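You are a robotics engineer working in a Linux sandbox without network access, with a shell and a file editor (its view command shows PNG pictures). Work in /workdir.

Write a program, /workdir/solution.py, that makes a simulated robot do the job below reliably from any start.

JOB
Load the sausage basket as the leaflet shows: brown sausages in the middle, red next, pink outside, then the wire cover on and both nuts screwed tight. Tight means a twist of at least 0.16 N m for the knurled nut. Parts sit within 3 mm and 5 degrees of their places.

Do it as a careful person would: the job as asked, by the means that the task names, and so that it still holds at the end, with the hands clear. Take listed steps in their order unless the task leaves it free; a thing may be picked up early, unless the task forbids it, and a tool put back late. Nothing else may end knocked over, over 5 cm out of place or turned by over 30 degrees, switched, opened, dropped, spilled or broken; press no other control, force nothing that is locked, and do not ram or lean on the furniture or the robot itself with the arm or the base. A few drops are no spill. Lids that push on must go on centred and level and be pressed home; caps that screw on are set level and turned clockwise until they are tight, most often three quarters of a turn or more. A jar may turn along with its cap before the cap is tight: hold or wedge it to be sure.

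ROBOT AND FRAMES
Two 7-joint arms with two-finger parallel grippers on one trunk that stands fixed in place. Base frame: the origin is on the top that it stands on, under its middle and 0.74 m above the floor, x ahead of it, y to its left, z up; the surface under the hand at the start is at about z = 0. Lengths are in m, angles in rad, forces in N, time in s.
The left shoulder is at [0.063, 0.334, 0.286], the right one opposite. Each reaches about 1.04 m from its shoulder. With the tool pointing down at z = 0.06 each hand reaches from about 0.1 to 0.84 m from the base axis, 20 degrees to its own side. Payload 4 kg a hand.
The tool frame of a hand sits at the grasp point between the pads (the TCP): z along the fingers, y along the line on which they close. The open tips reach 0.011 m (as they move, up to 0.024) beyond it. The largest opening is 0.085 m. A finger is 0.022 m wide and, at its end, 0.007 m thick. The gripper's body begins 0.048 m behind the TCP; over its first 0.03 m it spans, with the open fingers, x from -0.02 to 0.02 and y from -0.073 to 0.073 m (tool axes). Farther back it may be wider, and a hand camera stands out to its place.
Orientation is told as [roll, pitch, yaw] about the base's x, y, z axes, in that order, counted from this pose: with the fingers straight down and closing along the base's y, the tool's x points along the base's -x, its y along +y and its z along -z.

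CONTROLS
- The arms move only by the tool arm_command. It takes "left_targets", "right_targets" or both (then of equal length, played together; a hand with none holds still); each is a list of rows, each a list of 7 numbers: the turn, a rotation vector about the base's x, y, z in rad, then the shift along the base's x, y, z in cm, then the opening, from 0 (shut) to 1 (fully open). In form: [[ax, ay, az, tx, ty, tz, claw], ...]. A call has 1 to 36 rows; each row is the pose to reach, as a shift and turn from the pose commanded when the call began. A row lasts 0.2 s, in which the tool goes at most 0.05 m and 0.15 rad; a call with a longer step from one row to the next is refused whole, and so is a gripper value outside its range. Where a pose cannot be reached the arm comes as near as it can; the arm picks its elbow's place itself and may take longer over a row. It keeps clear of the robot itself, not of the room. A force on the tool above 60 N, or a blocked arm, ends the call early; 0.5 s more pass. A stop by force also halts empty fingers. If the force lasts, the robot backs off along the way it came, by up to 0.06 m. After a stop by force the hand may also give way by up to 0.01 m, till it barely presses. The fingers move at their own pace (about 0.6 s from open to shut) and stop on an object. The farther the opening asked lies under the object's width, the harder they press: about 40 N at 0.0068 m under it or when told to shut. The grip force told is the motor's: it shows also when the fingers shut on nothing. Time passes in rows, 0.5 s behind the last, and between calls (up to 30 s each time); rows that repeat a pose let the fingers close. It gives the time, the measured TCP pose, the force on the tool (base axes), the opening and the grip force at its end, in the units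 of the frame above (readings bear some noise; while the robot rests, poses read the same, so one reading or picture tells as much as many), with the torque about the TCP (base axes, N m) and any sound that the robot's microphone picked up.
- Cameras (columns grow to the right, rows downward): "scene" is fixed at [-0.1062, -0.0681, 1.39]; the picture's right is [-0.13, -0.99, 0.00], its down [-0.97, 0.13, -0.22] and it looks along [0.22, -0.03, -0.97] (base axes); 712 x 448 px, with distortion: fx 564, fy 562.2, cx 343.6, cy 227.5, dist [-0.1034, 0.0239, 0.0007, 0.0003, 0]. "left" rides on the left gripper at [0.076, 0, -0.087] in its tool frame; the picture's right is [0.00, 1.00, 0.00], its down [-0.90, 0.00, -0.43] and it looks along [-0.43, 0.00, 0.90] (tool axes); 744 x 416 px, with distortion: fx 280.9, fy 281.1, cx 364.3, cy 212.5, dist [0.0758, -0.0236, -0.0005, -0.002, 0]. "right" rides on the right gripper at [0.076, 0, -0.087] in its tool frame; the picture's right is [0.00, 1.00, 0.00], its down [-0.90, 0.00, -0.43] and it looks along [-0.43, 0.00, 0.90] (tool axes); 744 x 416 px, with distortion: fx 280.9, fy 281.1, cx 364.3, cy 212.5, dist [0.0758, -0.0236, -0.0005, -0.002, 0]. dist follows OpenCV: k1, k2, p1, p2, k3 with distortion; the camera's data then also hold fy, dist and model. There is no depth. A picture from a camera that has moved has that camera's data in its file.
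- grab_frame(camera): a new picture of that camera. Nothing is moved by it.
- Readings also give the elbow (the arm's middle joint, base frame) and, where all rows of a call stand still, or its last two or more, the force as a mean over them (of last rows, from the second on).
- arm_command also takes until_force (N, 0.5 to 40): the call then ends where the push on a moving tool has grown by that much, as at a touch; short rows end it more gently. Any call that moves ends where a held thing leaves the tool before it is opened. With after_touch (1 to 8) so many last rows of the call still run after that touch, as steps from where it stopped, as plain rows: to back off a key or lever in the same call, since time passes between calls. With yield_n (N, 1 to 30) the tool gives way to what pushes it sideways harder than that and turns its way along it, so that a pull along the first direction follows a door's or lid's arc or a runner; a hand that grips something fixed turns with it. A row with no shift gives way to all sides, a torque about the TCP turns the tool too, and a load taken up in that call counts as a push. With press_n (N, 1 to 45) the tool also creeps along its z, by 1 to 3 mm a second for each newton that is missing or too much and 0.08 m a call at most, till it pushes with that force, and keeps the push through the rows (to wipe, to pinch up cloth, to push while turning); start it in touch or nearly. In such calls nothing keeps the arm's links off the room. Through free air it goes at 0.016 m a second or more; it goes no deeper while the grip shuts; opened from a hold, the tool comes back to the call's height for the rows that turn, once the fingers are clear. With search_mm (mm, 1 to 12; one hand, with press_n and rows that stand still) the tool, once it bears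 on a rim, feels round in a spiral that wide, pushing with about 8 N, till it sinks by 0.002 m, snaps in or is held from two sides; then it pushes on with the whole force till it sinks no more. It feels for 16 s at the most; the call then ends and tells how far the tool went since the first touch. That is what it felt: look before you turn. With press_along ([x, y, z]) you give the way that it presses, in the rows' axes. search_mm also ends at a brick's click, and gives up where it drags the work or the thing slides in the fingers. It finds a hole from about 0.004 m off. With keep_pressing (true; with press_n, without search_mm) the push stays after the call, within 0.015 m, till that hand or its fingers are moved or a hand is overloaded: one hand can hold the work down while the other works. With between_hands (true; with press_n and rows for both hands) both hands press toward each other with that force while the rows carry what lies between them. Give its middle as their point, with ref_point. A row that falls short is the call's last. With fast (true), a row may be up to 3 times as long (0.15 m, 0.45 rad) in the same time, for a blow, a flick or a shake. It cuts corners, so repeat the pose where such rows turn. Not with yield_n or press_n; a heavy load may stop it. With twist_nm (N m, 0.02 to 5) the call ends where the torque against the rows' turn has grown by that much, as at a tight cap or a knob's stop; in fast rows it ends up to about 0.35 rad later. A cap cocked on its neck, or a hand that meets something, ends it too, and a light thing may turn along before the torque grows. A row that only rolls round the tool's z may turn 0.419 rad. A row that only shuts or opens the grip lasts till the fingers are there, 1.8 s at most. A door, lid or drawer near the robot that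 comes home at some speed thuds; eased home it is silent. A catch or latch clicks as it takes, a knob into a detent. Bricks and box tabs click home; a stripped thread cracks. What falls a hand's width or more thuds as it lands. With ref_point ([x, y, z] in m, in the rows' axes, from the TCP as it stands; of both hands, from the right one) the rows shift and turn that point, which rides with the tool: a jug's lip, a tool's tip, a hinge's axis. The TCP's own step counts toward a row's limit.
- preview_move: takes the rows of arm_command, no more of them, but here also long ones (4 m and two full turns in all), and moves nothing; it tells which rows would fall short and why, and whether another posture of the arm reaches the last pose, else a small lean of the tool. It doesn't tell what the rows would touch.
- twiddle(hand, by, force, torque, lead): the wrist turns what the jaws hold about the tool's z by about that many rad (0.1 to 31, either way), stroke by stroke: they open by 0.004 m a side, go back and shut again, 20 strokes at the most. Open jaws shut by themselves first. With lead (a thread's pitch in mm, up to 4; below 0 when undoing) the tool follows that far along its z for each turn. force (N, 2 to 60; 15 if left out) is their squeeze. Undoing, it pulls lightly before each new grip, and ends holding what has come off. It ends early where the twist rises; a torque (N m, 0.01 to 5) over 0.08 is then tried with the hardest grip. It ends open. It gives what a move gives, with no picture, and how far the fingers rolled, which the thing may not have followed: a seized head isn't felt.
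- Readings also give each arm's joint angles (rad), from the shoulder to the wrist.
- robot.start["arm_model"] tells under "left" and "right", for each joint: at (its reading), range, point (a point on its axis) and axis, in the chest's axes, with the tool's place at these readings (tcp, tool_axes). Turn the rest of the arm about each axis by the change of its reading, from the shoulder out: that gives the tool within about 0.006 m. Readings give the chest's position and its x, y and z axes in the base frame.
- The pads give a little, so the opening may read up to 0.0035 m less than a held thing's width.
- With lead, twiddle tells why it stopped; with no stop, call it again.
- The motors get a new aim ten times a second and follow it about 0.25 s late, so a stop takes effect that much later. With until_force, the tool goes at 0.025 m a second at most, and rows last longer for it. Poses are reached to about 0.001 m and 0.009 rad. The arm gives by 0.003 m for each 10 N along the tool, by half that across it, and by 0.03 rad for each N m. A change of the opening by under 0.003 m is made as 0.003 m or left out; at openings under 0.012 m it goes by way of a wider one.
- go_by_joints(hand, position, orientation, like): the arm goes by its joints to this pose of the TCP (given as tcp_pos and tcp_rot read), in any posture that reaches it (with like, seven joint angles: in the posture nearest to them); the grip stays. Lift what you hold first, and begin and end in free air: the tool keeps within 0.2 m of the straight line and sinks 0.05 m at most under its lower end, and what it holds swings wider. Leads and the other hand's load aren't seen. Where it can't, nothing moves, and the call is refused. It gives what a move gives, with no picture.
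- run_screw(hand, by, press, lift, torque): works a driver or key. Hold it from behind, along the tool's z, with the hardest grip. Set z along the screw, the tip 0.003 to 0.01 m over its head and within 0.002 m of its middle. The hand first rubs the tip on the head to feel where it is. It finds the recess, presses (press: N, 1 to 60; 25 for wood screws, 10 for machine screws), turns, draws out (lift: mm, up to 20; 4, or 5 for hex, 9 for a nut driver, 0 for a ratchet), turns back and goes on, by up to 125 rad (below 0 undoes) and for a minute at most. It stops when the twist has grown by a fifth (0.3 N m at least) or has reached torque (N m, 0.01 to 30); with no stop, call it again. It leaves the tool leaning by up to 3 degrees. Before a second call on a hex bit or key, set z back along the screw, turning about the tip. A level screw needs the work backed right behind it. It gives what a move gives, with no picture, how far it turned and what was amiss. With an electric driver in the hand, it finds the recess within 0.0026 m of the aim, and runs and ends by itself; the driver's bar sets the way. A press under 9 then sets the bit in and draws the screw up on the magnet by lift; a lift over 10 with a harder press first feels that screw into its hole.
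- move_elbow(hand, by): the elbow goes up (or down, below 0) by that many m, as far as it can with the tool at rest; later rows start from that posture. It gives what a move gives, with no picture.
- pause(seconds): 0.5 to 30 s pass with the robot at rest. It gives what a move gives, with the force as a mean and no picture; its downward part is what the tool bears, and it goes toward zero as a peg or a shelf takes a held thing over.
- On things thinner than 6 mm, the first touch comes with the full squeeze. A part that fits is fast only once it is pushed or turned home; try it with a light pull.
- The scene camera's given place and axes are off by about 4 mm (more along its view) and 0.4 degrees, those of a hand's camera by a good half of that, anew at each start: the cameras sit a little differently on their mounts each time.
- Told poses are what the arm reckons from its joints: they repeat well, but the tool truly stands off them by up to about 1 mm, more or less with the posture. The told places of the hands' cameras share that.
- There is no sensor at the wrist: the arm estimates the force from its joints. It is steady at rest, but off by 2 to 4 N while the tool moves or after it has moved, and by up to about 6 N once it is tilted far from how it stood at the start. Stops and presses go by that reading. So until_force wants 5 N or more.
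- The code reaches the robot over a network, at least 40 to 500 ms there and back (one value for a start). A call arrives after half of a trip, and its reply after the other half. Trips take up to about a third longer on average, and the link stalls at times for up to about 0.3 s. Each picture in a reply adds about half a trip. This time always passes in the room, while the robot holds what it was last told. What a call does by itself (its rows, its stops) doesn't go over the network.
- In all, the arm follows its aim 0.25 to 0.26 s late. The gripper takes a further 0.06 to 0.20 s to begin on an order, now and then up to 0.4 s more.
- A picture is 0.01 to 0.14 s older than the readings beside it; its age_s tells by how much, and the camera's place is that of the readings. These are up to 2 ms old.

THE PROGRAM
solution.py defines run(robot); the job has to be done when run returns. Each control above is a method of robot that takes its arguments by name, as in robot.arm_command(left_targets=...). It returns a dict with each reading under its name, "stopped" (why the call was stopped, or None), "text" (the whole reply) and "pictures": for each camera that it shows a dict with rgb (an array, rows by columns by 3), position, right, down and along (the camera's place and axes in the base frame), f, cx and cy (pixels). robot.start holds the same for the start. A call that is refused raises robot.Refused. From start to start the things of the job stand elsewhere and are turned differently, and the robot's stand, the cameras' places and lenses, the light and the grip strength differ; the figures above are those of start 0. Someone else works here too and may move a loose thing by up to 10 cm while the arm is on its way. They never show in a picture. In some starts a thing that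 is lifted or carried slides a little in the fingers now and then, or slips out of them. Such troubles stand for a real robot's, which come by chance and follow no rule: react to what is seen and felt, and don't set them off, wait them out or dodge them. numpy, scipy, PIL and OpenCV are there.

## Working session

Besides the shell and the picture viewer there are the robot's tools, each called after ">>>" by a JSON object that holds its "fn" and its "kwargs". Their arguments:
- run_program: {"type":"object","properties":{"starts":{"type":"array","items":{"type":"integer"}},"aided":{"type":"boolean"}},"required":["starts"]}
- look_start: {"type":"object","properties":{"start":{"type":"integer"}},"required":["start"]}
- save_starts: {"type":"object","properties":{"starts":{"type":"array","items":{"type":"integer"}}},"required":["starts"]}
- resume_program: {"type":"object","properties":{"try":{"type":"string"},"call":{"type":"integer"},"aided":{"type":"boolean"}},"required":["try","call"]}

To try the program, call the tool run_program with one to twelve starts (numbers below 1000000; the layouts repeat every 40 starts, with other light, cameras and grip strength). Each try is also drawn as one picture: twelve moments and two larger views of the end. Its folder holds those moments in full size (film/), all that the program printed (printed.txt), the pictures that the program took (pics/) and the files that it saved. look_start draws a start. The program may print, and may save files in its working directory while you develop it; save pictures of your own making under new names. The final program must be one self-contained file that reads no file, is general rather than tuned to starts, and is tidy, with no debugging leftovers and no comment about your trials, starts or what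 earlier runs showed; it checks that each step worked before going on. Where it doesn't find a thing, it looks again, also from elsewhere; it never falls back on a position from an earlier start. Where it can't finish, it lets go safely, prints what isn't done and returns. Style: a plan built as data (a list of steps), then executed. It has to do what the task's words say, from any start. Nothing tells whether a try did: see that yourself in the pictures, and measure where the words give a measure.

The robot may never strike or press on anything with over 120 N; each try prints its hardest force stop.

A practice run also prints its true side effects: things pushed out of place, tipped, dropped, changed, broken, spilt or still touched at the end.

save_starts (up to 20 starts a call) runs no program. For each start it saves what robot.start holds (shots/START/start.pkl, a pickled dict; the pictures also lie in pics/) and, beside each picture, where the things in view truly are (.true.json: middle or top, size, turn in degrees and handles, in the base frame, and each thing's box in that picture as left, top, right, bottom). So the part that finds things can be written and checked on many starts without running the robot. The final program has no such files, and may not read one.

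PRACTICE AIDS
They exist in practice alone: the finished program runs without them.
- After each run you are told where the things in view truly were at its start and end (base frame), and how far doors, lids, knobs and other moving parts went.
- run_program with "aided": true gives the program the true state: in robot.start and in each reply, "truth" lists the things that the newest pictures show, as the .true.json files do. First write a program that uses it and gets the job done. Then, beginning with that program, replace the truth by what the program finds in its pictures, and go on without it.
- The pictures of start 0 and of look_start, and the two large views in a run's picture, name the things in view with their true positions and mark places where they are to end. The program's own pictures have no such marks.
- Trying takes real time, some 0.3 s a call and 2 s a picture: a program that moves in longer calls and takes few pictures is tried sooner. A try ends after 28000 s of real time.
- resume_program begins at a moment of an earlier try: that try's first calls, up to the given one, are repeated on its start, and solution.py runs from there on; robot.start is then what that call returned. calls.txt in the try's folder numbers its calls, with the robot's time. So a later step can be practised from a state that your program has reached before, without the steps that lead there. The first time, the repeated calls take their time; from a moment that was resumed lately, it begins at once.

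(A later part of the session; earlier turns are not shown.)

```bash
cd /workdir; cat src/e_table.py src/f_body.py
```

```text
# ---------------------------------------------------------------- finding things

@dataclass
class Looks:
    """How one kind of thing shows in pictures."""
    outline: object
    material: str
    rests: tuple        # how it can lie on the table or a board: (height, lean)
    seats: tuple        # and how in the basket
    spread: tuple       # how far it is looked for: three shifts and three turns
    planes: tuple       # the heights at which a new one is sought; all but the first only at the basket
    turns: int          # at how many headings
    sides: tuple        # how far inside and outside of its outline the material is compared
    share: float        # how much of a new one must be in sight
    proof: float        # and how well that must agree
    count: int


LOOKS = {kind: Looks(sausage_outline, kind, ((SAUSAGE_RADIUS, 0), (SAUSAGE_RADIUS + BOARD, 0), (0.0173, 0.14), (0.0173, -0.14)), ((SLOT_Z, 0),),
                     (0.01, 0.01, 0.006, 1e-4, 0.1, 0.15), (0.016, 0.04), 24, (0.005, 0.005), 0.8, 0.66, 2)
         for kind in SAUSAGES}
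LOOKS["nut"] = Looks(nut_outline, "brass", ((NUT_HEIGHT / 2, 0), (NUT_HEIGHT / 2 + BOARD, 0)), ((STARTED_NUT_Z, 0), (TIGHT_NUT_Z, 0)),
                     (0.01, 0.01, 0.005, 0.1, 0.1, 1e-4), (0.01, 0.052, 0.03), 1, (0.003, 0.004), 0.7, 0.7, 2)
LOOKS["cover"] = Looks(cover_outline, "pale", ((0, 0),), ((STUD_SHOULDER, 0),),
                       (0.008, 0.008, 0.008, 0.05, 0.05, 0.05), (0.0, STUD_SHOULDER, 0.02), 90, (0.001, 0.005), 0.6, 0.66, 1)
LOOKS["basket"] = Looks(basket_outline, "dark", ((0, 0),), (),
                        (0.01, 0.01, 0.001, 0.005, 0.005, 0.05), (0.0,), 60, (0.003, 0.009), 0.5, 0.57, 1)
LEAFLET = Looks(leaflet_outline, "pale", ((0, 0),), (), (0.02, 0.02, 0.002, 0.003, 0.003, 0.05), (0.0,), 90, (0.01, 0.01), 0.4, 0.45, 1)
CELL, FINE = 0.01, 0.0025
POOR, FAIR = 0.33, 0.42     # agreements at which a known thing is given up, and kept


def laid_level(view, frame, height):
    """The level frame at a height that shows at the same place in the picture."""
    sight = frame[:3, 3] - view.eye
    return flat(*(view.eye + sight * (height - view.eye[2]) / sight[2]), heading(frame))


def unsupported(view, frame, blinds):
    """How ill the ground beside a sausage agrees with its height: a low end needs bare table, a raised middle a board."""
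    low = SAUSAGE_HALF * X * (1 if frame[2, 0] < 0 else -1)
    raised = carry(frame, low)[2] > SAUSAGE_RADIUS + BOARD / 2
    spots = carry(frame, np.outer((0.017, -0.017), Y) + (0 if raised else low)) * (1, 1, 0) + BOARD / 2 * Z
    blue = view.sample(view.materials["table"], view.project(spots))
    return view.sees(spots, blinds).all() * (blue.min() if raised else 1 - blue.max())


def refit(view, looks, frame, blinds, doubt=None, in_basket=False):
    """The best match near a frame. One picture tells depth poorly, so lying still or at rest goes before other poses."""
    def fit(start, spread, reach):
        return match(view, looks.outline, looks.material, start, np.minimum(looks.spread, spread), blinds, reach)

    def merit(found):
        floating = looks.material in SAUSAGES and not in_basket and unsupported(view, found.frame, blinds)
        return found.agreement - 0.2 * abs(found.frame[2, 0]) - 0.1 * floating

    free = fit(frame, 1, looks.spread[0])
    if not free.share:
        return free
    slack = 0.0005 + 0.003 * norm(frame[:3, 3] - view.eye)
    options = [(free.agreement - (0.07 if in_basket else 0.15), free)]
    for height, lean in looks.seats if in_basket else looks.rests:
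        if abs(height - free.frame[2, 3]) < 0.015:
            start = laid_level(view, free.frame, height) @ pose(axes=turn(1, lean))
            rest = fit(start, (1, 1, slack, 0.005, 0.005 + 0.3 * abs(lean), 1), 0.003)
            options.append((merit(rest) - 0.01 - 2 * abs(height - frame[2, 3]), rest))
    if doubt:
        doubt = max(doubt, 0.001) + slack / 2
        still = fit(frame, (doubt, doubt, slack / 2, 0.005, 0.005, doubt / 0.15), 0.004)
        options.append((merit(still), Match(still.frame, still.share, still.agreement, free.doubt)))
    return max(options, key=lambda option: option[0])[1]


def refit_held(view, looks, frame, blinds):
    """The best match of a thing between the fingers, where it can only slide along the pads and swing."""
    def fit(start, slide, swing):
        spread = np.minimum(looks.spread, (slide, 0.0005, slide, 0.004, swing, 0.004))
        return match(view, looks.outline, looks.material, start, spread, blinds, 4 * slide)

    options = [(fit(frame, 0.0008, 0.004), 0), (fit(frame, 0.002, 0.004), 0.03), (fit(frame, 0.002, 0.15), 0.08)]
    if max(found.agreement for found, _ in options) < FAIR:
        options += [(fit(moved(frame, (x, 0, z, 0, swing, 0)), 0.003, 0.15), 0.15)
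                    for x, z, swing in itertools.product((-0.024, -0.008, 0.008, 0.024), (0, -0.01), (0, 0.25, -0.25))]
    return max(options, key=lambda option: option[0].agreement - option[1])[0]


def likely_frames(view, looks, cells, open_to_view, height, most):
    """The frames at which the picture, laid flat over the table's cells, fits a thing's outline best."""
    line = looks.outline(5 * Z)
    line = line[line[:, 0, 2] < 0.04]
    fine = grid(*(np.arange(cells[0, 0, i], cells[-1, -1, i], FINE) for i in (0, 1)), height + np.median(line[:, 0, 2]))
    picture = np.minimum(np.atleast_3d(view.sample(view.materials[looks.material], view.project(fine)))[..., 0], 1)
    picture = cv2.GaussianBlur(picture * cv2.resize(open_to_view.astype(np.float32), picture.shape[::-1]), (0, 0), 0.7)
    half = int((norm(line[:, 0]).max() + looks.sides[1]) / FINE) + 2
    yaws, scores = np.linspace(-np.pi / 2, np.pi / 2, looks.turns, endpoint=False), []
    for yaw in yaws:
        kernel = np.zeros((2 * half + 1,) * 2, np.float32)
        for side, weight in ((-looks.sides[0], 1), (looks.sides[1], -1)):
            spots = (line[:, 0] + side * unit(line[:, 2] * (1, 1, 0))) @ turn(2, yaw).T
            np.add.at(kernel, tuple(np.rint(spots[:, :2] / FINE).astype(int).T + half), weight / len(line))
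        scores.append(cv2.filter2D(picture, -1, kernel, borderType=cv2.BORDER_CONSTANT))
    best, which = np.max(scores, 0), np.argmax(scores, 0)
    peaks = np.argwhere((best == ndimage.maximum_filter(best, 13)) & (best > max(0.12, 0.5 * best.max() * (looks.count == 1))))
    return [flat(*fine[i, j, :2], height, yaws[which[i, j]]) for i, j in sorted(peaks, key=lambda p: -best[tuple(p)])[:most]]


def sausage_colour(view, frame, blinds):
    """Red shows best on the side toward the camera; pink and brown differ in how light their top is."""
    eye, tones = carry(inverse(frame), view.eye), []
    for part in (1, 1 / 3):
        angles = part * np.arctan2(eye[1], eye[2]) + np.linspace(-0.5, 0.5, 7)
        spots = grid(np.linspace(-0.04, 0.04, 15), SAUSAGE_RADIUS * np.sin(angles), SAUSAGE_RADIUS * np.cos(angles))
        spots = carry(frame, spots[view.sees(carry(frame, spots), blinds)])
        if len(spots) < 50:
            return None
        tones.append(view.sample(view.tones, view.project(spots)))
    side, top = tones
    if np.percentile(side[:, 0], 65) > 0.47:
        return "red"
    return "pink" if np.percentile(top[:, 2] - top[:, 0], 70) > 0.12 else "brown"


def table_edge(view):
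    """Where the table ends on the right, next to the fence."""
    ys = np.arange(-1.2, -0.3, 0.005)
    blue = view.sample(view.materials["table"], view.project(grid(np.arange(-0.05, 0.7, 0.01), ys, 0.0)))
    return ys[ndimage.correlate1d(blue.mean(0), [-1] * 10 + [0] + [1] * 10).argmax()]


class Table:
    """What is known of the table and the things on it."""

    def __init__(self, scene):
        self.edge, self.things = table_edge(scene), []
        self.leaflet = Thing("leaflet", None, doubt=0.02)
        self.cells = grid(np.arange(-0.06, 0.68, CELL), self.edge + np.arange(0, 0.88, CELL), 0.0)
        self.bare = np.zeros(self.cells.shape[:2], bool)
        self.interest = np.zeros(self.bare.shape)     # how much each cell is worth a look
        self.middle = np.array([0.25, self.edge + 0.36, 0])
        self.wonder(self.middle, 0.4)

    @property
    def basket(self):
        return next((thing for thing in self.things if thing.kind == "basket"), None)

    def of(self, kind):
        return [thing for thing in self.things if thing.kind == kind and not thing.lost]

    def missing(self):
        return [kind for kind in ("basket", "cover", *SAUSAGES, "nut") if len(self.of(kind)) < LOOKS[kind].count]

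    def tall(self):
        return tall_things(self.edge, self.leaflet.frame)

    def solids(self, but=None):
        return [solid for thing in self.things if thing is not but for solid in thing.solids()]

    def blinds(self, thing, but=()):
        """What the things hide of one of them."""
        others = [solid for other in self.things if other not in (thing, *but) and not other.lost for solid in other.blinds()]
        return others + (thing.blinds()[:1] if thing.kind == "cover" else [])

    def in_basket(self, thing):
        basket = self.basket
        return thing.kind != "basket" and bool(basket) and (abs(carry(inverse(basket.frame), thing.place)) < (0.14, 0.05, 0.07)).all()

    def riders(self):
        """The things in and on the basket."""
        return [thing for thing in self.things if self.in_basket(thing) and not thing.held]

    def pinned(self):
        """The things that are held in the basket by others."""
        riders = self.riders()
        kinds = SAUSAGES * any(thing.kind == "cover" for thing in riders) + ("cover",) * any(thing.turned for thing in riders)
        return [thing for thing in riders if thing.kind in kinds]

    def wonder(self, place, radius):
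        """Makes the cells round a place, and less so all others, worth a look."""
        self.interest = np.maximum(self.interest, 0.03 + ramp(norm((self.cells - place)[..., :2]), radius + 0.05, radius))

    def lose(self, thing):
        """Forgets where a thing is; the basket is kept, for what lies in it."""
        thing.lost = True
        self.wonder(thing.place, 0.12)
        self.things = [other for other in self.things if not other.lost or other.kind == "basket"]

    def update(self, view, blinds, inspection=False):
        """Takes in a picture of a hand's camera: follows the known things, and seeks the missing ones.

        What is placed already goes with the basket, and is only judged anew at an inspection.
        """
        open_to_view = self.chart(view, blinds, 0.62)
        blinds = blinds + self.tall()
        for thing in self.things:
            thing.seen = False
        for kinds in (("basket",), ("cover",), (*SAUSAGES, "nut")):
            for thing in [thing for kind in kinds for thing in self.of(kind) if not thing.held and (inspection or not thing.placed)]:
                if thing not in self.pinned() and not (thing in self.riders() and self.basket.lost):
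                    self.follow(view, thing, blinds)
            for kind in kinds:
                self.seek(view, kind, open_to_view, blinds)
        self.interest[open_to_view & (norm(self.cells - view.eye) < 0.5)] *= 0.1

    def chart(self, view, blinds, farthest):
        """Finds the leaflet and notes where the table is bare; gives the cells that are open to view."""
        near = (norm(self.cells - view.eye) < farthest) & (unit(view.eye - self.cells)[..., 2] > 0.45)
        open_to_view, leaflet = near & view.sees(self.cells + 0.015 * Z, blinds), self.leaflet
        starts = [leaflet.frame] if leaflet.frame is not None else [
            start for start in likely_frames(view, LEAFLET, self.cells, open_to_view, 0.0, 12)
            if start[0, 0] > 0.9 and start[0, 3] > 0.38 and start[1, 3] < self.edge + 0.65]
        for found in sorted((refit(view, LEAFLET, start, blinds) for start in starts), key=lambda found: -found.agreement):
            if found.agreement > LEAFLET.proof and found.share > LEAFLET.share and found.doubt < leaflet.doubt:
                leaflet.frame, leaflet.doubt = found.frame, found.doubt
                break
        open_to_view &= view.sees(self.cells + 0.015 * Z, self.tall())
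        clear = open_to_view & view.sees(self.cells, blinds + self.solids(), 0.005)
        self.bare[clear] = view.sample(view.materials["table"], view.project(self.cells))[clear] > 0.4
        return open_to_view

    def follow(self, view, thing, blinds):
        """Corrects a known thing's frame, or gives it up if it is plainly not there."""
        looks, blinds = LOOKS[thing.kind], blinds + self.blinds(thing)
        found = refit(view, looks, thing.frame, blinds, thing.doubt, self.in_basket(thing))
        plain, shift = found.share > 0.6 * looks.share and found.doubt < 0.004, norm(found.frame[:3, 3] - thing.place)
        if found.agreement > FAIR and found.share > 0.1 and shift < 0.003 + 2 * thing.doubt * plain \
                or found.agreement > looks.proof and plain:
            thing.seen = found.doubt < 0.004
            if found.doubt < 2 * max(thing.doubt, 0.001) or shift > 3 * found.doubt:
                self.settle(thing, found)
            if thing.kind in SAUSAGES and plain and not thing.placed and unit(view.eye - thing.place)[2] > 0.6:
                thing.colours += (sausage_colour(view, thing.frame, blinds),)
                thing.kind = max((thing.kind, *SAUSAGES), key=thing.colours.count)
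        elif plain and (found.agreement < POOR or shift > 0.003 + 2 * thing.doubt) and not thing.turned:
            self.lose(thing)

    def settle(self, thing, found):
        """Gives a thing a new frame; what lies in the basket goes along with it."""
        for rider in self.riders() if thing is self.basket else ():
            rider.frame = found.frame @ inverse(thing.frame) @ rider.frame
        thing.frame, thing.doubt, thing.seen, thing.lost = found.frame, found.doubt, True, False

    def seek(self, view, kind, open_to_view, blinds):
        """Adds the things of a kind that the picture shows and that are not yet known."""
        looks = LOOKS[kind]
        for height in looks.planes:
            if kind not in self.missing() or not open_to_view.any() or height > looks.planes[0] and not self.riders():
                return
            for start in likely_frames(view, looks, self.cells, open_to_view, height, 5 * looks.count):
                if (kind in self.missing() and not self.taken(view, kind, start)
                        and (height == looks.planes[0] or norm(start[:3, 3] - self.basket.place) < 0.16)):
                    self.admit(view, Thing(kind, start), blinds)

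    def taken(self, view, kind, frame):
        """Whether what shows at a frame is a thing that is known already."""
        others = [solid for thing in self.things if thing.kind != "basket" for solid in thing.blinds()[:1]]
        return LOOKS[kind].count > 1 and struck(view.eye, frame[None, :3, 3], others, beyond=0.06)[0]

    def admit(self, view, thing, blinds):
        """Takes a thing for real if its outline and its colour are borne out."""
        looks, old = LOOKS[thing.kind], self.basket if thing.kind == "basket" else None
        riders = self.riders() if old else []
        if old and abs(wrap(heading(thing.frame) - heading(old.frame))) > np.pi / 2:
            thing.frame = thing.frame @ flat(0, 0, 0, np.pi)
        blinds = blinds + self.blinds(thing, riders)
        blinds += [solid for rider in riders for solid in Thing(rider.kind, thing.frame @ inverse(old.frame) @ rider.frame).blinds()]
        found = refit(view, looks, thing.frame, blinds, None, self.in_basket(thing))
        if found.agreement > POOR:
            found = refit(view, looks, laid_level(view, found.frame, thing.place[2]), blinds, None, self.in_basket(thing))
        if (found.agreement < looks.proof or found.share < looks.share * (0.6 if riders else 1) or found.doubt > 0.005
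                or self.taken(view, thing.kind, found.frame)
                or thing.kind in SAUSAGES and sausage_colour(view, found.frame, blinds) != thing.kind):
            return
        self.settle(old or thing, found)
        self.things += [] if old else [thing]
        if thing.kind == "nut" and self.in_basket(thing):
            on_stud = norm(abs(carry(inverse(self.basket.frame), thing.place)[:2]) - (STUD_X, 0)) < 0.004
            thing.turned = START_TURN if on_stud else None
        for other in self.of("brown") if thing.kind == "cover" else ():
            if not other.held and other not in self.riders() and distance(other.place, thing.solids()[1:]) < 0.02:
                self.lose(other)    # that was the cover's wooden handle

    def free_spots(self, thing):
        """Goals on bare table with room round them, the nearest to the basket first."""
        random, room = np.random.default_rng(0), ndimage.distance_transform_edt(np.pad(self.bare, 1))[1:-1, 1:-1] * CELL
        balls = np.array(GRIPS[thing.kind].outline, float)[:, :3]
        solids, spots = self.solids(thing) + TRUNK + self.tall(), []
        for cell in random.permutation(self.cells[room > 0.02])[:1500]:
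            frame = flat(*cell[:2], LOOKS[thing.kind].rests[0][0], random.uniform(0, np.pi))
            points = carry(frame, np.vstack([balls, balls * (1, 0, 1)]))
            under = ndimage.map_coordinates(room, ((points - self.cells[0, 0]) / CELL).T[:2], order=1)
            if under.min() > 0.02 and cell[1] < self.edge + 0.7 and distance(points, solids).min() > 0.03:
                spots.append(Goal(frame))
        return sorted(spots, key=lambda spot: norm(spot.frame[:3, 3] - self.basket.place - 0.1 * X))[:200:5]

# ---------------------------------------------------------------- moving

class Body:
    """The robot's controls, in terms of poses."""

    def __init__(self, robot):
        self.robot, self.reply = robot, robot.start
        self.aims = {hand: self.tool(hand) for hand in HANDS}     # the poses last commanded
        self.asked = dict.fromkeys(HANDS, FULL_OPENING)
        self.random = np.random.default_rng(0)

    def joints(self, hand):
        return np.array(self.reply[hand + "_joint angles"])

    def tool(self, hand):
        return pose(self.reply[hand + "_tcp_pos"], Rotation.from_euler("xyz", self.reply[hand + "_tcp_rot"]).as_matrix() @ DOWN)

    def opening(self, hand):
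        return self.reply[hand + "_opening"]

    def upward_force(self, hand):
        return self.reply[hand + "_ft_force"][2]

    def call(self, control, **arguments):
        """Runs a control and tells why it was stopped, if it was."""
        try:
            self.reply = getattr(self.robot, control)(**arguments)
        except self.robot.Refused as refusal:
            raise Trouble(f"{control} was refused: {refusal}") from None
        return self.reply["stopped"]

    def travel(self, hand, goal, space):
        """Goes to a posture by short joint moves along a clear route."""
        arm, here = ARMS[hand], self.joints(hand)
        for via in space.route(here, goal, self.random):
            for joints in np.linspace(here, via, int(abs(via - here)[:6].max() / 0.9) + 2)[1:]:
                tool = arm.tool(joints)
                stop = self.call("go_by_joints", hand=hand, position=tool[:3, 3].tolist(), like=joints.tolist(),
                                 orientation=Rotation.from_matrix(tool[:3, :3] @ DOWN).as_euler("xyz").tolist())
                self.aims[hand] = self.tool(hand) if stop else tool
                if stop or norm(arm.balls(self.joints(hand))[0] - arm.balls(joints)[0]).max() > 0.03:
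                    raise Trouble(stop or "the arm came to another posture")
            here = via

    def follow(self, hand, tools, opening=None, **options):
        """Sets the fingers, then goes through the poses, one a row; tells why it was stopped, if it was."""
        here = self.aims[hand]
        if opening not in (None, self.asked[hand]):
            self.asked[hand], tools = opening, [here, *tools]
        if not tools:
            return None
        rows = [[*Rotation.from_matrix(tool[:3, :3] @ here[:3, :3].T).as_rotvec().tolist(),
                 *(100 * (tool[:3, 3] - here[:3, 3])).tolist(), float(self.asked[hand] / FULL_OPENING)] for tool in tools]
        stop = self.call("arm_command", **{hand + "_targets": rows}, **options)
        self.aims[hand] = self.tool(hand) if stop else tools[-1]
        return stop

    def line(self, hand, tool, step):
        """Poses from the one last commanded to the tool pose, at most a step apart."""
        here = self.aims[hand]
        spin, shift = Rotation.from_matrix(tool[:3, :3] @ here[:3, :3].T).as_rotvec(), tool[:3, 3] - here[:3, 3]
        count = int(max(norm(shift) / step, norm(spin) / 0.1)) + 1
        return [pose(here[:3, 3] + shift * f, Rotation.from_rotvec(spin * f).as_matrix() @ here[:3, :3])
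                for f in np.linspace(0, 1, count + 1)[1:]]

    def move(self, hand, tool, step=0.02):
        """Goes straight through free air, and corrects if the pose reads wrong."""
        for within in (0.0012, 0.0018, 0.003):
            stop = self.follow(hand, self.line(hand, tool, step) + [tool])
            if stop:
                raise Trouble(stop)
            if norm(self.tool(hand)[:3, 3] - tool[:3, 3]) < within:
                return
            self.aims[hand] = self.tool(hand)
        raise Trouble("the hand did not come to its pose")

    def lower(self, hand, tool, force):
        """Goes slowly down to the pose or to a touch; tells how far above the pose the hand is.

        The force reading wavers, so a stop far above the pose is only believed the second time.
        """
        for _ in range(2):
            stop = self.follow(hand, self.line(hand, tool, 0.003), until_force=force)
            short = self.tool(hand)[2, 3] - tool[2, 3]
            if stop:
                self.aims[hand] = shifted(tool, short * Z)
            if not stop or short < 0.0035:
                break
        return short

    def fingers(self, hand, opening):
        self.follow(hand, [], opening)
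```

```bash
cd /workdir; head -260 src/g_job.py
```

```text
# ---------------------------------------------------------------- the job

SWEEPS = (3.0, 2.0, 1.4, 1.0, 0.6)      # strokes at a nut, as far as the room allows
RUN_DOWN, MOST_TURN = 6.2 * 2 * np.pi, 8 * 2 * np.pi
TIGHT_TWIST = 0.2
NUDGES = 0.0011 * np.array([(0, 0, 0), (1, 0, 0), (-1, 0, 0), (0, 1, 0), (0, -1, 0), (2, 0, 0), (-2, 0, 0)])
LEEWAYS = (0.0013, 0.0018, 0.002)       # how far from its seat a thing may seem, in the mean of one, two or more looks
SURVEY_HEIGHTS, MOST_TRIES = (0.3, 0.38, 0.38) * 2, 10


@dataclass
class Hold:
    hand: str
    thing: Thing
    in_hand: np.ndarray     # the thing's frame in the tool frame


class Job:
    def __init__(self, robot):
        self.robot, self.body, self.hold = robot, Body(robot), None
        self.mounts, self.random = dict.fromkeys(HANDS), np.random.default_rng(0)
        self.step, self.tries, self.done = None, Counter(), False
        scene = View(robot.start["pictures"]["scene"])
        self.table = Table(scene)
        self.rests = rest_postures(self.table.edge)
        for hand in HANDS:
            self.look(hand, robot.start)
        if self.table.leaflet.frame is None:
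            self.table.chart(scene, TRUNK + [solid for hand in HANDS for solid in ARMS[hand].solids(self.body.joints(hand))], 2.0)

    # ---- looking

    def look(self, hand, reply=None, inspection=False):
        """Takes in a picture of a hand's camera: where the things are, and how the held one sits in the fingers."""
        body, hold = self.body, self.hold
        picture = (reply or self.robot.grab_frame(camera=hand))["pictures"][hand]
        tool, opening = body.tool(hand), body.opening(hand)
        if self.mounts[hand] is None and not hold:
            self.mounts[hand] = true_mount(picture, tool, opening)
        view = View(picture, None if self.mounts[hand] is None else tool @ self.mounts[hand])
        blinds = own_blinds(hand, body.joints(hand), tool, opening, body.joints(other_hand(hand)))
        if hold:
            handle = Thing("cover", tool @ hold.in_hand).blinds()[:1] if hold.thing.kind == "cover" else []
            found = refit_held(view, LOOKS[hold.thing.kind], tool @ hold.in_hand, blinds + handle)
            if found.agreement > POOR:
                hold.in_hand = inverse(tool) @ found.frame
            hold.thing.frame = tool @ hold.in_hand
        self.table.update(view, blinds, inspection)

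    def vantage(self, points, weights, height):
        """Takes a hand to where its camera, about that high, shows the most of some weighted points."""
        body, hold, picture = self.body, self.hold, self.robot.start["pictures"]["left"]
        weights, views, ways = weights / weights.sum(), [], []
        lens = inverse(Body(self.robot).tool("left")) @ Camera(picture).frame

        def gain(tool, blinds):
            camera = Camera(picture, tool @ lens)
            return weights @ (camera.sees(points, blinds + self.table.tall(), 0.01) & (norm(points - camera.eye) < 1.3 * height))

        for aim in self.random.choice(points, 300, p=weights):
            axes = turn(2, self.random.uniform(0, 2 * np.pi)) @ turn(1, self.random.uniform(-0.2, 0.6)) @ DOWN
            sight = axes @ unit(Z - 0.2 * X)
            tool = pose(aim + sight * height / sight[2] - axes @ lens[:3, 3], axes)
            views.append((gain(tool, TRUNK + [box(tool, (-0.011, -0.06, -0.08), (0.011, 0.06, 0.015))]), tool))
        for (seen, tool), hand in itertools.product(sorted(views, key=lambda view: -view[0]), [hold.hand] if hold else HANDS):
            if sum(way[1] == hand for way in ways) < 8 and seen > max([way[0] for way in ways] + [0]):
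                space = self.space(hand, body.opening(hand), self.load(hand))
                found = min(space.hand_gap(tool), tool[2, 3] - 0.1) > 0.035 and space.posture([tool])
                if found and found[0] < 1.5:
                    rest = self.rests[other_hand(hand)]
                    effort = norm(found[1] - body.joints(hand)) + norm(rest - body.joints(other_hand(hand)))
                    seen = min(seen, gain(tool, own_blinds(hand, found[1], tool, body.opening(hand), rest)))
                    ways.append((seen - 0.05 * found[0] - 0.02 * effort, hand, found[1]))
        if not ways:
            raise Trouble("no place to look from")
        _, hand, joints = max(ways, key=lambda way: way[0])
        self.travel(hand, joints)
        return hand

    def survey(self, kinds):
        """Looks from new places till all things of these kinds are found."""
        table, heights = self.table, list(SURVEY_HEIGHTS)
        while set(kinds) & set(table.missing()):
            if not heights:
                table.wonder(table.middle, 0.4)
                raise Trouble("not found: " + ", ".join(table.missing()))
            cells = table.cells[::2, ::2].reshape(-1, 3) + 0.015 * Z
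            weights = table.interest[::2, ::2].ravel() * (distance(cells, table.tall() + TRUNK) > 0.015)
            self.look(self.vantage(cells, weights + 1e-9, heights.pop()))

    def inspect(self, plan):
        """Looks at the basket from above, and notes what lies in its seat."""
        points = carry(self.table.basket.frame, grid(np.linspace(-0.14, 0.14, 9), np.linspace(-0.06, 0.06, 5), 0.03)).reshape(-1, 3)
        self.look(self.vantage(points, np.ones(len(points)), 0.29), inspection=True)
        for step in plan if self.table.basket.seen else ():
            for thing in [thing for thing in self.table.of(step.kind) if thing.seen and step.check is sits]:
                offsets = tuple((thing.place - goal.frame[:3, 3])[:2] for goal in self.seats(step) if lies_at(thing, goal))
                thing.offsets = offsets and thing.offsets + offsets
                leeway = LEEWAYS[:len(thing.offsets)]
                thing.placed = bool(offsets) and (thing.placed or norm(np.mean(thing.offsets, 0)) < leeway[-1])

    # ---- moving

    def load(self, hand):
        hold = self.hold
        return GRIPS[hold.thing.kind].load(hold.in_hand) if hold and hold.hand == hand else ()

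    def space(self, hand, opening, load=()):
        """The room for planning a hand's work, with the other arm at rest."""
        return Space(hand, self.table.tall(), self.rests[other_hand(hand)], opening, load)

    def travel(self, hand, joints):
        """Takes one hand to a posture, after the other has gone to rest."""
        body = self.body
        for who, goal in ((other_hand(hand), self.rests[other_hand(hand)]), (hand, joints)):
            if abs(body.joints(who) - goal).max() > (0.02 if who == hand else 0.15):
                space = Space(who, self.table.tall(), body.joints(other_hand(who)), body.opening(who), self.load(who))
                body.travel(who, goal, space)
        if self.hold:
            self.check_hold()

    def rise(self):
        """Brings both hands up from among the things."""
        body = self.body
        for hand in HANDS:
            if body.tool(hand)[2, 3] < 0.115:
                near = shifted(body.tool(hand), 0.025 * Z)
                back = max(0.125 - near[2, 3], 0) / near[2, 2] * near[:3, 2]
                body.follow(hand, body.line(hand, near, 0.01))
                body.follow(hand, body.line(hand, shifted(near, back), 0.02))

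    # ---- choosing

    def way_to_take(self, hand, things, tool, bound=np.inf, sweep=0.0, skew=SKEWS[0]):
        grip = GRIPS[things[0].kind]
        yaws = sorted({yaw + side * skew[0] for yaw in grip.yaws for side in (1, -1)})
        fingers = hand_balls(skew[1] or grip.ready)
        fingers[:, :3] = carry(tool, fingers[:, :3])
        return easiest_reach(self.space(hand, skew[1] or grip.ready), [(t, t.frame, self.table.solids(t)) for t in things],
                             tool, variants_of(yaws, grip.rolls, fingers, grip.floor), self.body.joints(hand), bound, sweep)

    def way_to_put(self, hand, thing, goals, tool, bound=np.inf):
        grip, small, on_basket = GRIPS[thing.kind], self.table.solids(thing), bool(goals[0].base)
        variants = variants_of(grip.yaws, grip.rolls[:3 if on_basket else 1])
        return easiest_reach(self.space(hand, grip.release), [(goal, goal.frame, small) for goal in goals], tool, variants,
                             self.body.joints(hand), bound, START_TURN if thing.kind == "nut" and on_basket else 0.0)

    def transfer(self, things, goals, bound=np.inf, skew=SKEWS[0]):
        """The easiest hand and way to take one of the things so that it can be put at one of the goals."""
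        grip, best = GRIPS[things[0].kind], None
        for shift, pitch, hand in itertools.product(grip.shifts, PITCHES, HANDS):
            cost, tool = pitch_cost(pitch) + 30 * abs(shift), grip.tool(pitch, shift)
            put = self.way_to_put(hand, things[0], goals, tool, bound - cost)
            take = put and self.way_to_take(hand, things, tool, bound - cost - put.cost, skew=skew)
            if take:
                best, bound = (hand, take), cost + put.cost + take.cost
        return best

    # ---- handling

    def come_to(self, hand, reach):
        """Brings the open fingers down round a thing, looking twice on the way; gives the approach."""
        thing, kind, body = reach.target, reach.target.kind, self.body
        planned = reach.tool_at(thing.frame)
        body.fingers(hand, reach.opening)
        self.travel(hand, reach.joints)
        for afar in (True, False):
            self.look(hand)
            if afar and not thing.seen and not thing.turned:
                self.table.lose(thing)
            tools = approach(reach.tool_at(thing.frame))
            if thing.lost or thing.kind != kind or apart(tools[2], planned):
                raise Trouble(f"the {kind} is not where it was")
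            body.move(hand, tools[1])
        short = body.lower(hand, tools[2], 8)
        if short > 0.005:
            raise Trouble(f"something is in the fingers' way at the {kind}")
        if short > 0.0011:      # the tips may bear on a board, which they would drag along as they shut
            body.follow(hand, [shifted(tools[2], (short + 0.001) * Z)])
        return tools

    def take(self, hand, reach):
        thing, body = reach.target, self.body
        tools = self.come_to(hand, reach)
        body.fingers(hand, GRIPS[thing.kind].squeeze)
        in_hand = inverse(body.tool(hand)) @ thing.frame @ pose(axes=reach.variant[:3, :3])
        in_hand[1, 3] = 0
        self.hold, thing.held, thing.placed, thing.offsets = Hold(hand, thing, in_hand), True, False, ()
        self.check_hold()
        body.move(hand, tools[1], step=0.01)
        body.move(hand, tools[0])

    def check_hold(self):
        hold, grip = self.hold, GRIPS[self.hold.thing.kind]
        if abs(self.body.opening(hold.hand) - grip.width) > 0.002:
            self.table.lose(self.unhand())
            self.body.fingers(hold.hand, grip.ready)
            raise Trouble(f"the {hold.thing.kind} is not in the fingers")

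    def unhand(self):
        """Notes that the held thing stays where the hand has it."""
        thing, frame = self.hold.thing, self.body.tool(self.hold.hand) @ self.hold.in_hand
        thing.frame, thing.doubt, thing.held, self.hold = flat(*frame[:3, 3], heading(frame)), 0.003, False, None
        return thing

    def bring(self, goals):
        """Carries the held thing to just above the easiest of the goals; gives its Reach, or None if there is none."""
        hold, body = self.hold, self.body
        for _ in range(3):
            reach = self.way_to_put(hold.hand, hold.thing, goals, inverse(hold.in_hand))
            if not reach:
                return None
            planned = reach.tool_at(reach.target.frame)
            self.travel(hold.hand, reach.joints)
            if not apart(self.aim(reach), planned):
                body.move(hold.hand, approach(reach.tool_at(reach.target.frame))[1])
                return reach
        raise Trouble("the goal keeps changing")

    def aim(self, reach):
        """Looks, and gives the tool pose that puts the held thing at its goal."""
        self.check_hold()
        self.look(self.hold.hand)
        if reach.target.base and reach.target.base.lost:
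            raise Trouble("the basket is not where it was")
        reach.tool = inverse(self.hold.in_hand)
        return reach.tool_at(reach.target.frame)

    def let_go(self):
        hand = self.hold.hand
        self.withdraw(hand, GRIPS[self.unhand().kind])

    def withdraw(self, hand, grip):
        body = self.body
        body.fingers(hand, grip.release)
        tools = approach(body.aims[hand])
        body.move(hand, tools[1], step=0.01)
        body.fingers(hand, grip.ready)
        body.move(hand, tools[0])

    def set_down(self, spots=None):
        """Puts the held thing on a free spot of the table."""
        hand, spots = self.hold.hand, spots or self.table.free_spots(self.hold.thing)
        reach = spots and self.bring(spots)
        if not reach:
            raise Trouble(f"no free spot for the {self.hold.thing.kind}")
        self.body.lower(hand, shifted(reach.tool_at(reach.target.frame), -0.002 * Z), 6)
        self.let_go()
        self.look(hand)

    def fit(self, reach):
        """Lowers the held thing into its seat, aiming anew until it goes home."""
        hold, body = self.hold, self.body
        for nudge in NUDGES:
            tool = shifted(self.aim(reach), (reach.target.frame @ reach.variant)[:3, :3] @ nudge)
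            if apart(approach(tool)[1], body.tool(hold.hand)):
                raise Trouble("the goal has changed")
            body.move(hold.hand, shifted(tool, 0.02 * Z))
```

```bash
cd /workdir; tail -n +261 src/g_job.py; cat src/dev_log.py src/dev_truth.py; cat tools/lib.py
```

```text
            short = body.lower(hold.hand, shifted(tool, -0.002 * Z), 6) - 0.002
            self.check_hold()
            if short < 0.004 and (hold.thing.kind != "nut" or self.start_thread()):
                return True
            body.move(hold.hand, approach(tool)[1], step=0.005)
        return False

    def start_thread(self):
        """Turns the nut a little on the stud, and tries with a light pull whether the thread has caught."""
        hand, body = self.hold.hand, self.body
        start, force = body.aims[hand], body.upward_force(hand)
        centre = (start @ self.hold.in_hand)[:3, 3]
        end = screwed(start, centre, START_TURN)
        body.follow(hand, stroke(shifted(start, -0.001 * Z), centre, 0, START_TURN))
        body.follow(hand, body.line(hand, shifted(end, 0.004 * Z), 0.002))
        pulls = force - body.upward_force(hand), STIFFNESS * (body.aims[hand] - body.tool(hand))[2, 3]
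        if np.mean(pulls) > 4.5:
            self.hold.thing.turned = START_TURN
            body.follow(hand, [end])
            return True
        body.follow(hand, stroke(shifted(start, 0.004 * Z), centre, START_TURN, 0))
        return False

    # ---- the steps

    def seats(self, step):
        return [Goal(seat, self.table.basket) for seat in step.seats]

    def open_seats(self, step):
        return [goal for goal in self.seats(step) if not any(step.check(t, goal) for t in self.table.of(step.kind))]

    def loose(self, step):
        return [t for t in self.table.of(step.kind) if not any(step.check(t, goal) for goal in self.seats(step))]

    def put_on(self, step):
        """Fills one of the step's open seats; what lies astray in the basket is taken first."""
        table, goals = self.table, self.open_seats(step)
        strays = [thing for thing in table.riders() if not (thing.placed or thing.turned or thing in table.pinned())]
        if self.hold and (self.hold.thing.kind != step.kind or strays):
            return self.set_down()
        if strays and strays[0].kind != step.kind:
            return self.clear_away(strays[0])
        if not self.hold:
            things = strays[:1] or self.loose(step)
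            way = self.transfer(things, goals)
            if not way:
                return self.relay(things, goals)
            self.take(*way)
        reach = self.bring(goals)
        if reach and self.fit(reach):
            self.let_go()
        else:
            self.set_down()

    def clear_away(self, thing):
        spots = self.table.free_spots(thing)
        way = spots and self.transfer([thing], spots)
        if not way:
            raise Trouble(f"no hand gets the stray {thing.kind} out of the basket")
        self.take(*way)
        self.set_down(spots)

    def relay(self, things, goals):
        """Where no single grip serves both ends, moves a thing to a spot from which one does."""
        kind = things[0].kind
        for skew in SKEWS if kind in SAUSAGES else SKEWS[:1]:
            if not any(self.way_to_take(hand, things, GRIPS[kind].tool(pitch), skew=skew) for pitch in PITCHES for hand in HANDS):
                continue
            for spot in self.table.free_spots(things[0]):
                way = self.transfer([Thing(kind, spot.frame)], goals, 3) and self.transfer(things, [spot], skew=skew)
                if way:
                    self.take(*way)
                    return self.set_down([spot])
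        raise Trouble(f"no hand gets the {kind} to the basket")

    def tighten(self, step):
        """Tightens one nut with the hand that has the most room to turn."""
        nut, grip = self.loose(step)[0], GRIPS["nut"]
        bound, way = np.inf, None
        for sweep, pitch, hand in itertools.product(SWEEPS, PITCHES, HANDS):
            cost = 2 / sweep + 1.5 * abs(pitch)
            reach = self.way_to_take(hand, [nut], grip.tool(pitch), bound - cost, sweep)
            if reach:
                bound, way = cost + reach.cost, (hand, reach)
        if not way:
            raise Trouble("no hand can turn the nut")
        hand, reach = way
        start = self.come_to(hand, reach)[2]
        try:
            self.screw_down(hand, nut, start, reach.sweep)
        finally:
            self.withdraw(hand, grip)

    def screw_down(self, hand, nut, start, sweep):
        """Runs the nut down, feels twice in a row for the twist, and ends with a stroke in which the fingers slip."""
        body, grip, angle, stops = self.body, GRIPS["nut"], 0.0, 0
        space = self.space(hand, grip.release)
        while not nut.tight:
            if angle:
                body.follow(hand, stroke(start, nut.place, angle, 0), grip.release)
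            body.fingers(hand, grip.squeeze)
            if abs(body.opening(hand) - grip.width) > 0.002:
                self.table.lose(nut)
                raise Trouble("the nut is not on its stud")
            if nut.turned > MOST_TURN or space.link_gap(body.joints(hand)) < 0.005:
                raise Trouble("the nut did not come tight")
            running, feeling = nut.turned < RUN_DOWN, nut.turned >= RUN_DOWN and stops < 2
            angle = min(sweep, max(RUN_DOWN - nut.turned, 0.5) if running else 1.0)
            stop = body.follow(hand, stroke(start, nut.place, 0, angle), **{"twist_nm": TIGHT_TWIST} if feeling else {})
            if stop and not feeling:
                raise Trouble(stop)
            if stop:
                angle = wrap(heading(start) - heading(body.tool(hand)))
            if running:
                sunk = -NUT_LEAD * angle / (2 * np.pi) * Z
                start, nut.frame = shifted(start, sunk), shifted(nut.frame, sunk)
            nut.turned, nut.tight, stops = nut.turned + max(angle, 0.1), stops == 2, stops + 1 if stop else 0

    # ---- the whole

    def next_step(self, plan):
        """The first step that is not done, or None. What seems to lie askew in the basket is looked at again."""
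        self.survey(["basket"])
        for _ in () if self.hold else LEEWAYS:
            self.survey([step.kind for step in self.undone(plan)[:1]])
            self.inspect(plan)
            if self.table.basket.seen and all(thing.placed or thing.turned for thing in self.table.riders()):
                break
        steps = self.undone(plan)[:1]
        self.survey(["basket"] + [step.kind for step in steps if not self.hold])
        return steps[0] if steps else None

    def advance(self, plan):
        """Makes one try at the first step that is not done."""
        self.step = self.next_step(plan)
        self.done = self.step is None
        if self.step:
            self.step.action(self, self.step)

    def undone(self, plan):
        return [step for step in plan if not self.table.of("basket") or self.open_seats(step)]

    def recover(self):
        """After a trouble: keeps what is well held, lets go of all else, and brings the hands up."""
        if self.hold and self.hold.thing.turned:
            attempt(self.let_go)
        if self.hold:
            attempt(self.check_hold)
        for hand in () if self.hold else HANDS:
            self.body.fingers(hand, max(self.body.asked[hand], GRIPS["nut"].release))
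        self.rise()

    def finish(self):
        """Lays down what is still held, and takes both arms to rest."""
        if self.hold:
            self.set_down()
        for hand in HANDS:
            self.travel(hand, self.rests[hand])


def own_blinds(hand, joints, tool, opening, other_joints):
    """What the robot itself hides from a hand's camera."""
    return finger_blinds(tool, opening) + TRUNK + ARMS[hand].solids(joints)[:2] + ARMS[other_hand(hand)].solids(other_joints)


def pitch_cost(pitch):
    """Upright fingers are best; leaning the camera toward the table spoils its view the most."""
    return 1.5 * abs(pitch) - 0.7 * pitch


def stroke(tool, centre, first, last):
    """The poses of a clockwise turn about a nut, between two angles."""
    return [screwed(tool, centre, a) for a in np.linspace(first, last, int(abs(last - first) / 0.135) + 2)[1:]]


def apart(a, b):
    """Whether two poses differ so much that a way planned for one does not serve for the other."""
    return norm(a[:3, 3] - b[:3, 3]) > 0.018 or abs(a[:3, :3] - b[:3, :3]).max() > 0.25


def lies_at(thing, goal):
    off = inverse(goal.frame) @ thing.frame
    return norm(off[:2, 3]) < 0.004 and abs(off[2, 3]) < 0.004 and norm(off[1:3, 0]) < 0.07


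def sits(thing, goal):
    return thing.placed and lies_at(thing, goal)


def is_started(nut, goal):
    return nut.turned is not None and norm((nut.place - goal.frame[:3, 3])[:2]) < 0.02


def is_tight(nut, goal):
    return is_started(nut, goal) and nut.tight


@dataclass(eq=False)
class Step:
    name: str
    kind: str
    seats: list     # frames on the basket
    action: object
    check: object


def slots(x):
    return [flat(side * x, 0, SLOT_Z, np.pi / 2) for side in (1, -1)]


STUDS = [flat(side * STUD_X, 0, STARTED_NUT_Z, 0) for side in (1, -1)]
PLAN = [
    Step("brown sausages in the middle", "brown", slots(0.019), Job.put_on, sits),
    Step("red sausages next to them", "red", slots(0.057), Job.put_on, sits),
    Step("pink sausages outside", "pink", slots(0.095), Job.put_on, sits),
    Step("wire cover on the studs", "cover", [flat(0, 0, STUD_SHOULDER, 0)], Job.put_on, sits),
    Step("nuts started on the studs", "nut", STUDS, Job.put_on, is_started),
    Step("nuts screwed tight", "nut", STUDS, Job.tighten, is_tight),
]


def attempt(action, *arguments):
    """Tells whether the action went through without a trouble."""
    try:
        action(*arguments)
    except Trouble as trouble:
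        print(trouble)
        return False
    return True


def run(robot):
    job = Job(robot)
    attempt(job.survey, LOOKS)
    while not job.done and job.tries[job.step] < MOST_TRIES:
        if not attempt(job.advance, PLAN):
            attempt(job.recover)
        job.tries[job.step] += 1
    attempt(job.finish)
    for step in job.undone(PLAN):
        print("Not done:", step.name)

import pickle,time,builtins
np.set_printoptions(precision=1,suppress=True,linewidth=220)
def LOG(*a):
    open('log.txt','a').write(' '.join(str(round(float(x),4) if isinstance(x,(float,np.floating)) else x) for x in a)+'\n')
def print(*a):
    LOG('PRINT',*a); builtins.print(f"[{_S['job'].body.reply['time']:.0f}s]" if _S.get('job') else '',*a)
_S=dict(n=0,truth=[],rec=[])
class _Robot:
    def __init__(s,r): s.r=r; s.start=r.start; s.Refused=r.Refused; _S['truth']=r.start.get('truth',[]); _S['rec'].append(('start',None,{k:v for k,v in r.start.items()}))
    def __getattr__(s,name):
        def f(**k):
            try: rep=getattr(s.r,name)(**k)
            except s.Refused as e: _S['rec'].append((name,k,str(e))); raise
            keep=dict(rep)
            if name=='grab_frame':
                _S['truth']=rep.get('truth',[]); _S['n']+=1
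            else: keep.pop('pictures',None); keep.pop('truth',None)
            _S['rec'].append((name,k,keep)); 
            if rep.get('stopped'): LOG('   stop',name,rep['stopped'][:70])
            return rep
        return f
def _err(t,truth):
    c=[u for u in truth if u.kind==t.kind or u.kind in SAUSAGES and t.kind in SAUSAGES]
    u=min(c,key=lambda u:norm(u.place-t.place),default=None)
    if u is None or norm(u.place-t.place)>0.03: return f'{t.kind}?'
    e=(t.place-u.place)*1000; a=np.degrees(wrap(heading(t.frame)-heading(u.frame),np.pi))
    return f"{t.kind[:2]}{'*' if t.held else ''}{'' if u.kind==t.kind else '!='+u.kind}({e[0]:.1f},{e[1]:.1f},{e[2]:.1f}"+('' if t.kind=='nut' else f',{a:.1f}°')+')'
def _wrap(cls,name,after=None,before=None):
    f=getattr(cls,name)
    def g(self,*a,**k):
        if before: before(self,*a,**k)
        r=f(self,*a,**k)
        if after: after(self,r,*a,**k)
        return r
    setattr(cls,name,g)
def _look(job,r,hand,reply=None,inspection=False):
    _S['job']=job; truth=to_things(_S['truth'])[0]; eye=job.body.tool(hand)[:3,3]
    near=[t for t in job.table.things if t.seen and (t.kind in('basket','cover') or norm(t.place-eye)<0.2 and norm((t.place-eye)[:2])<0.07) or t.held]
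    LOG(f"  look{_S['n']} {hand[0]} t{job.body.reply['time']:.0f} z{eye[2]:.2f} miss{job.table.missing()}",*([_err(t,truth) for t in near] if truth else [t.kind[:2] for t in near]))
    if truth and job.hold:
        u=min(truth,key=lambda u:norm(u.place-job.hold.thing.place)); _S['ih']=carry(inverse(job.body.tool(hand)),u.place)*1000
        if norm(_S['ih']-_S['ih0'])>2.2: LOG('  SLID',_S['ih']-_S['ih0'],'tilt',u.tilt)
_wrap(Job,'look',_look)
_wrap(Table,'lose',before=lambda T,t:LOG('  LOSE',t.kind,t.place*1000))
_wrap(Job,'take',lambda j,r,hand,reach:LOG('take',hand,reach.target.kind,'open',j.body.opening(hand),'F',j.body.reply[hand+'_grip_force'],'cost',round(reach.cost,1),'pitch',round(-reach.tool[0,2],2)))
_wrap(Job,'take',lambda j,r,hand,reach:_S.update(ih0=j.hold.in_hand[:3,3]*1000))
_wrap(Job,'relay',before=lambda j,things,goals:print('relay',things[0].kind))
_wrap(Job,'set_down',before=lambda j,*a:print('set_down',j.hold.thing.kind))
_wrap(Body,'lower',lambda b,r,hand,tool,force:LOG('  lower short',round(r*1000,1)))
_wrap(Job,'start_thread',lambda j,r:LOG('  thread',r))
def _insp(j,r,plan):
    B=j.table.basket; LOG('inspect',*[f"{t.kind[:2]}{carry(inverse(B.frame),t.place)*1000}" +'P'*int(t.placed) for t in j.table.riders() if t not in j.table.pinned()])
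_wrap(Job,'inspect',_insp)
_rh=refit_held
def refit_held(view,looks,frame,blinds):
    m=_rh(view,looks,frame,blinds); d=inverse(frame)@m.frame; LOG('  held a',round(m.agreement,2),'s',round(m.share,2),d[:3,3]*1000,round(np.degrees(d[0,2]),1)); return m
_wd=Job.withdraw
_wrap(Job,'withdraw',before=lambda j,hand,grip:LOG('withdraw',[(round(t.turned/6.283,2),t.tight) for t in j.table.of('nut') if t.turned]))
_run=run
def run(robot):
    t0=time.process_time()
    try: _run(_Robot(robot))
    finally:
        pickle.dump(_S['rec'],open('rec.pkl','wb')); print('looks',_S['n'],'cpu',round(time.process_time()-t0))

KIND={'beef sausage':'brown','chorizo sausage':'red','pork sausage':'pink','knurled nut':'nut','wire cover':'cover','sausage basket':'basket'}
def to_things(T):
    out=[];leaf=[]
    for t in T:
        k=KIND.get(t['name']); c=t['centre']; a=np.radians(t['yaw'])
        if t['name']=='leaflet': leaf.append(flat(c[0],c[1],0,a+np.pi/2)@flat(-0.095,0,0,0))
        if not k: continue
        if k in('cover','basket'): f=flat(c[0],c[1],c[2]-t['size'][2]/2,a)
        elif k=='nut': f=flat(*c,0)
        else: f=flat(*c,a+np.pi/2)
        th=Thing(k,f); th.tilt=t['tilt']; out.append(th)
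    return out,leaf
import sys,os,time; sys.path.insert(0,'/workdir/tools')
for _f in os.environ.get('SRC','a_head b_arm c_things d_view e_table dev_truth').split(): exec(compile(open(f'/workdir/src/{_f}.py').read(),_f,'exec'))
from data import *
np.set_printoptions(precision=2,suppress=True,linewidth=200)
def tool_of(r,h=None):
    h=h or r['camera']; return pose(r['reply'][h+'_tcp_pos'],Rotation.from_euler('xyz',r['reply'][h+'_tcp_rot']).as_matrix()@DOWN)
def draw(view,im,outline,frame,blinds=(),s=1,org=(0,0),col=(0,255,0)):
    line=outline(carry(inverse(frame),view.eye)); P=carry(frame,line[:,0]); seen=view.sees(P,blinds,0.001); uv=view.project(P)
    for p,k in zip(uv,seen):
        if p[0]>-50: cv2.circle(im,tuple(np.round(((p-org+0.5)*s-0.5)*16).astype(int).tolist()),14,col if k else (255,0,255),-1,cv2.LINE_AA,4)
def zoom(rgb,x0,y0,w,h,s,g=0.75):
    im=cv2.copyMakeBorder(rgb,300,300,300,300,cv2.BORDER_CONSTANT)[y0+300:y0+h+300,x0+300:x0+w+300]
    return cv2.resize((255*(im/255.)**g).astype(np.uint8),None,fx=s,fy=s,interpolation=cv2.INTER_CUBIC)
def sheet(ims,cols,f='/workdir/tmp/g.png'):
    while len(ims)%cols: ims.append(np.zeros_like(ims[0]))
    cv2.imwrite(f,np.vstack([np.hstack(ims[i:i+cols]) for i in range(0,len(ims),cols)])[...,::-1])
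def delta(a,b):
    d=inverse(a)@b; return np.r_[d[:3,3]*1000,np.degrees(Rotation.from_matrix(d[:3,:3]).as_rotvec())]
def resid(view,outline,material,frame,blinds=(),R=4):
    """per point: place, way out, offset of the nearest clear edge in mm, strength"""
    line=outline(carry(inverse(frame),view.eye)); seen=view.sees(carry(frame,line[:,0]),blinds,0.001); places,along,out=np.moveaxis(line[seen],1,0)
    if not seen.any(): return np.zeros((0,3,3)),np.zeros(0),np.zeros(0),np.zeros((0,3)),np.zeros(0,int)
    pixels=view.project(carry(frame,places)); flows=np.stack([view.project(carry(frame,places+1e-5*a))-pixels for a in np.eye(3)],-1)/1e-5
    n=unit(np.einsum("nij,nj->ni",flows,along)@[[0,1],[-1,0]]); n*=np.sign(np.einsum("ni,nij,nj->n",n,flows,out))[:,None]; g=np.einsum("ni,nij->nj",n,flows)
    o=np.arange(-2*R-6,2*R+7)/2; e=view.edges(material,pixels[:,None]+o[:,None]*n[:,None],4); k=(e*np.exp(-.5*(o/R*1.5)**2)).argmax(1); w=e*(abs(o-o[k][:,None])<=1)
    return line[seen],(w@o)/(w.sum(1)+1e-9)/norm(g)*1000,e[np.arange(len(k)),k],unit(g),np.nonzero(seen)[0]
def calib(n):
    st=pickle.load(open(f'/workdir/shots/{n}/start.pkl','rb')) if n<40 else None; out={}
    for h in HANDS:
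        v=View(st['pictures'][h]); T=tool_of(dict(reply=st),h); loc=inverse(v.frame)@T; line=pad_outline(st[h+'_opening'])
        L=np.stack([carry(loc,line[:,0]),line[:,1]@loc[:3,:3].T,line[:,2]@loc[:3,:3].T],1)
        m=max([match(v,lambda e:L,None,moved(v.frame,np.r_[dx,dy,0,0,0,0]),[.004]*3+[.004]*3,[],0.005) for dx in(0,.003,-.003) for dy in(0,.003,-.003)],key=lambda m:m.agreement)
        out[h]=(inverse(m.frame@loc)@v.frame,inverse(m.frame)@v.frame)
    return out
LOOK={'basket':(basket_outline,'dark',[.008,.008,.002,.006,.006,.05]),'cover':(cover_outline,'pale',[.008,.008,.002,.01,.01,.05]),'nut':(nut_outline,'brass',[.008,.008,.002,.01,.01,1e-4])}
LOOK.update({k:(sausage_outline,k,[.008,.008,.005,1e-4,.1,.15]) for k in SAUSAGES})
def scenes(runs=RUNS,which=0):
    for run in runs:
        M=calib(int(run.split('start')[1])%40)
        for r in looks(run):
            h=r['camera']
            if h=='scene': continue
            T=tool_of(r); v=View(r['picture'],T@M[h][0] if which==0 else Camera(r['picture']).frame@M[h][1])
            bl=finger_blinds(T,r['reply'][h+'_opening'])+TRUNK+[s for a in HANDS for s in ARMS[a].solids(np.array(r['reply'][a+'_joint angles']))[:2 if a==h else 5]]
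            things=to_things(r['truth'])[0]
            for t in things:
                t.held=bool(r['held']) and r['held'][1]==t.kind and norm(carry(t.frame,GRIPS[t.kind].middle*Z)-carry(T,0.02*Z))<0.03
                t.bl=bl+[s for u in things if u is not t for s in u.blinds()]+(t.solids()[1:] if t.kind=='cover' else [])
            r['run']=run; yield r,v,T,things
def recs(run):
    """the looks of a recorded run: (record, view, tool, true things)"""
    R=pickle.load(open(f'/workdir/runs/{run}/rec.pkl','rb')); st=R[0][2]; reply=st; n=0
    M={h:true_mount(st['pictures'][h],tool_of(dict(reply=st),h),st[h+'_opening']) for h in HANDS}
    for name,k,rep in R[1:]:
        if isinstance(rep,str): continue
        if name!='grab_frame': reply=rep; continue
        n+=1; h=k['camera']; r=dict(camera=h,reply=reply,picture=rep['pictures'][h],truth=rep.get('truth',[]),name=f'{run}:{n}',i=n,run=run)
        r['bl']=finger_blinds(tool_of(r),reply[h+'_opening'])+TRUNK+[s for a in HANDS for s in ARMS[a].solids(np.array(reply[a+'_joint angles']))[:2 if a==h else 5]]
        r['view']=lambda r=r,h=h:View(r['picture'],tool_of(r)@M[h]); yield r
```

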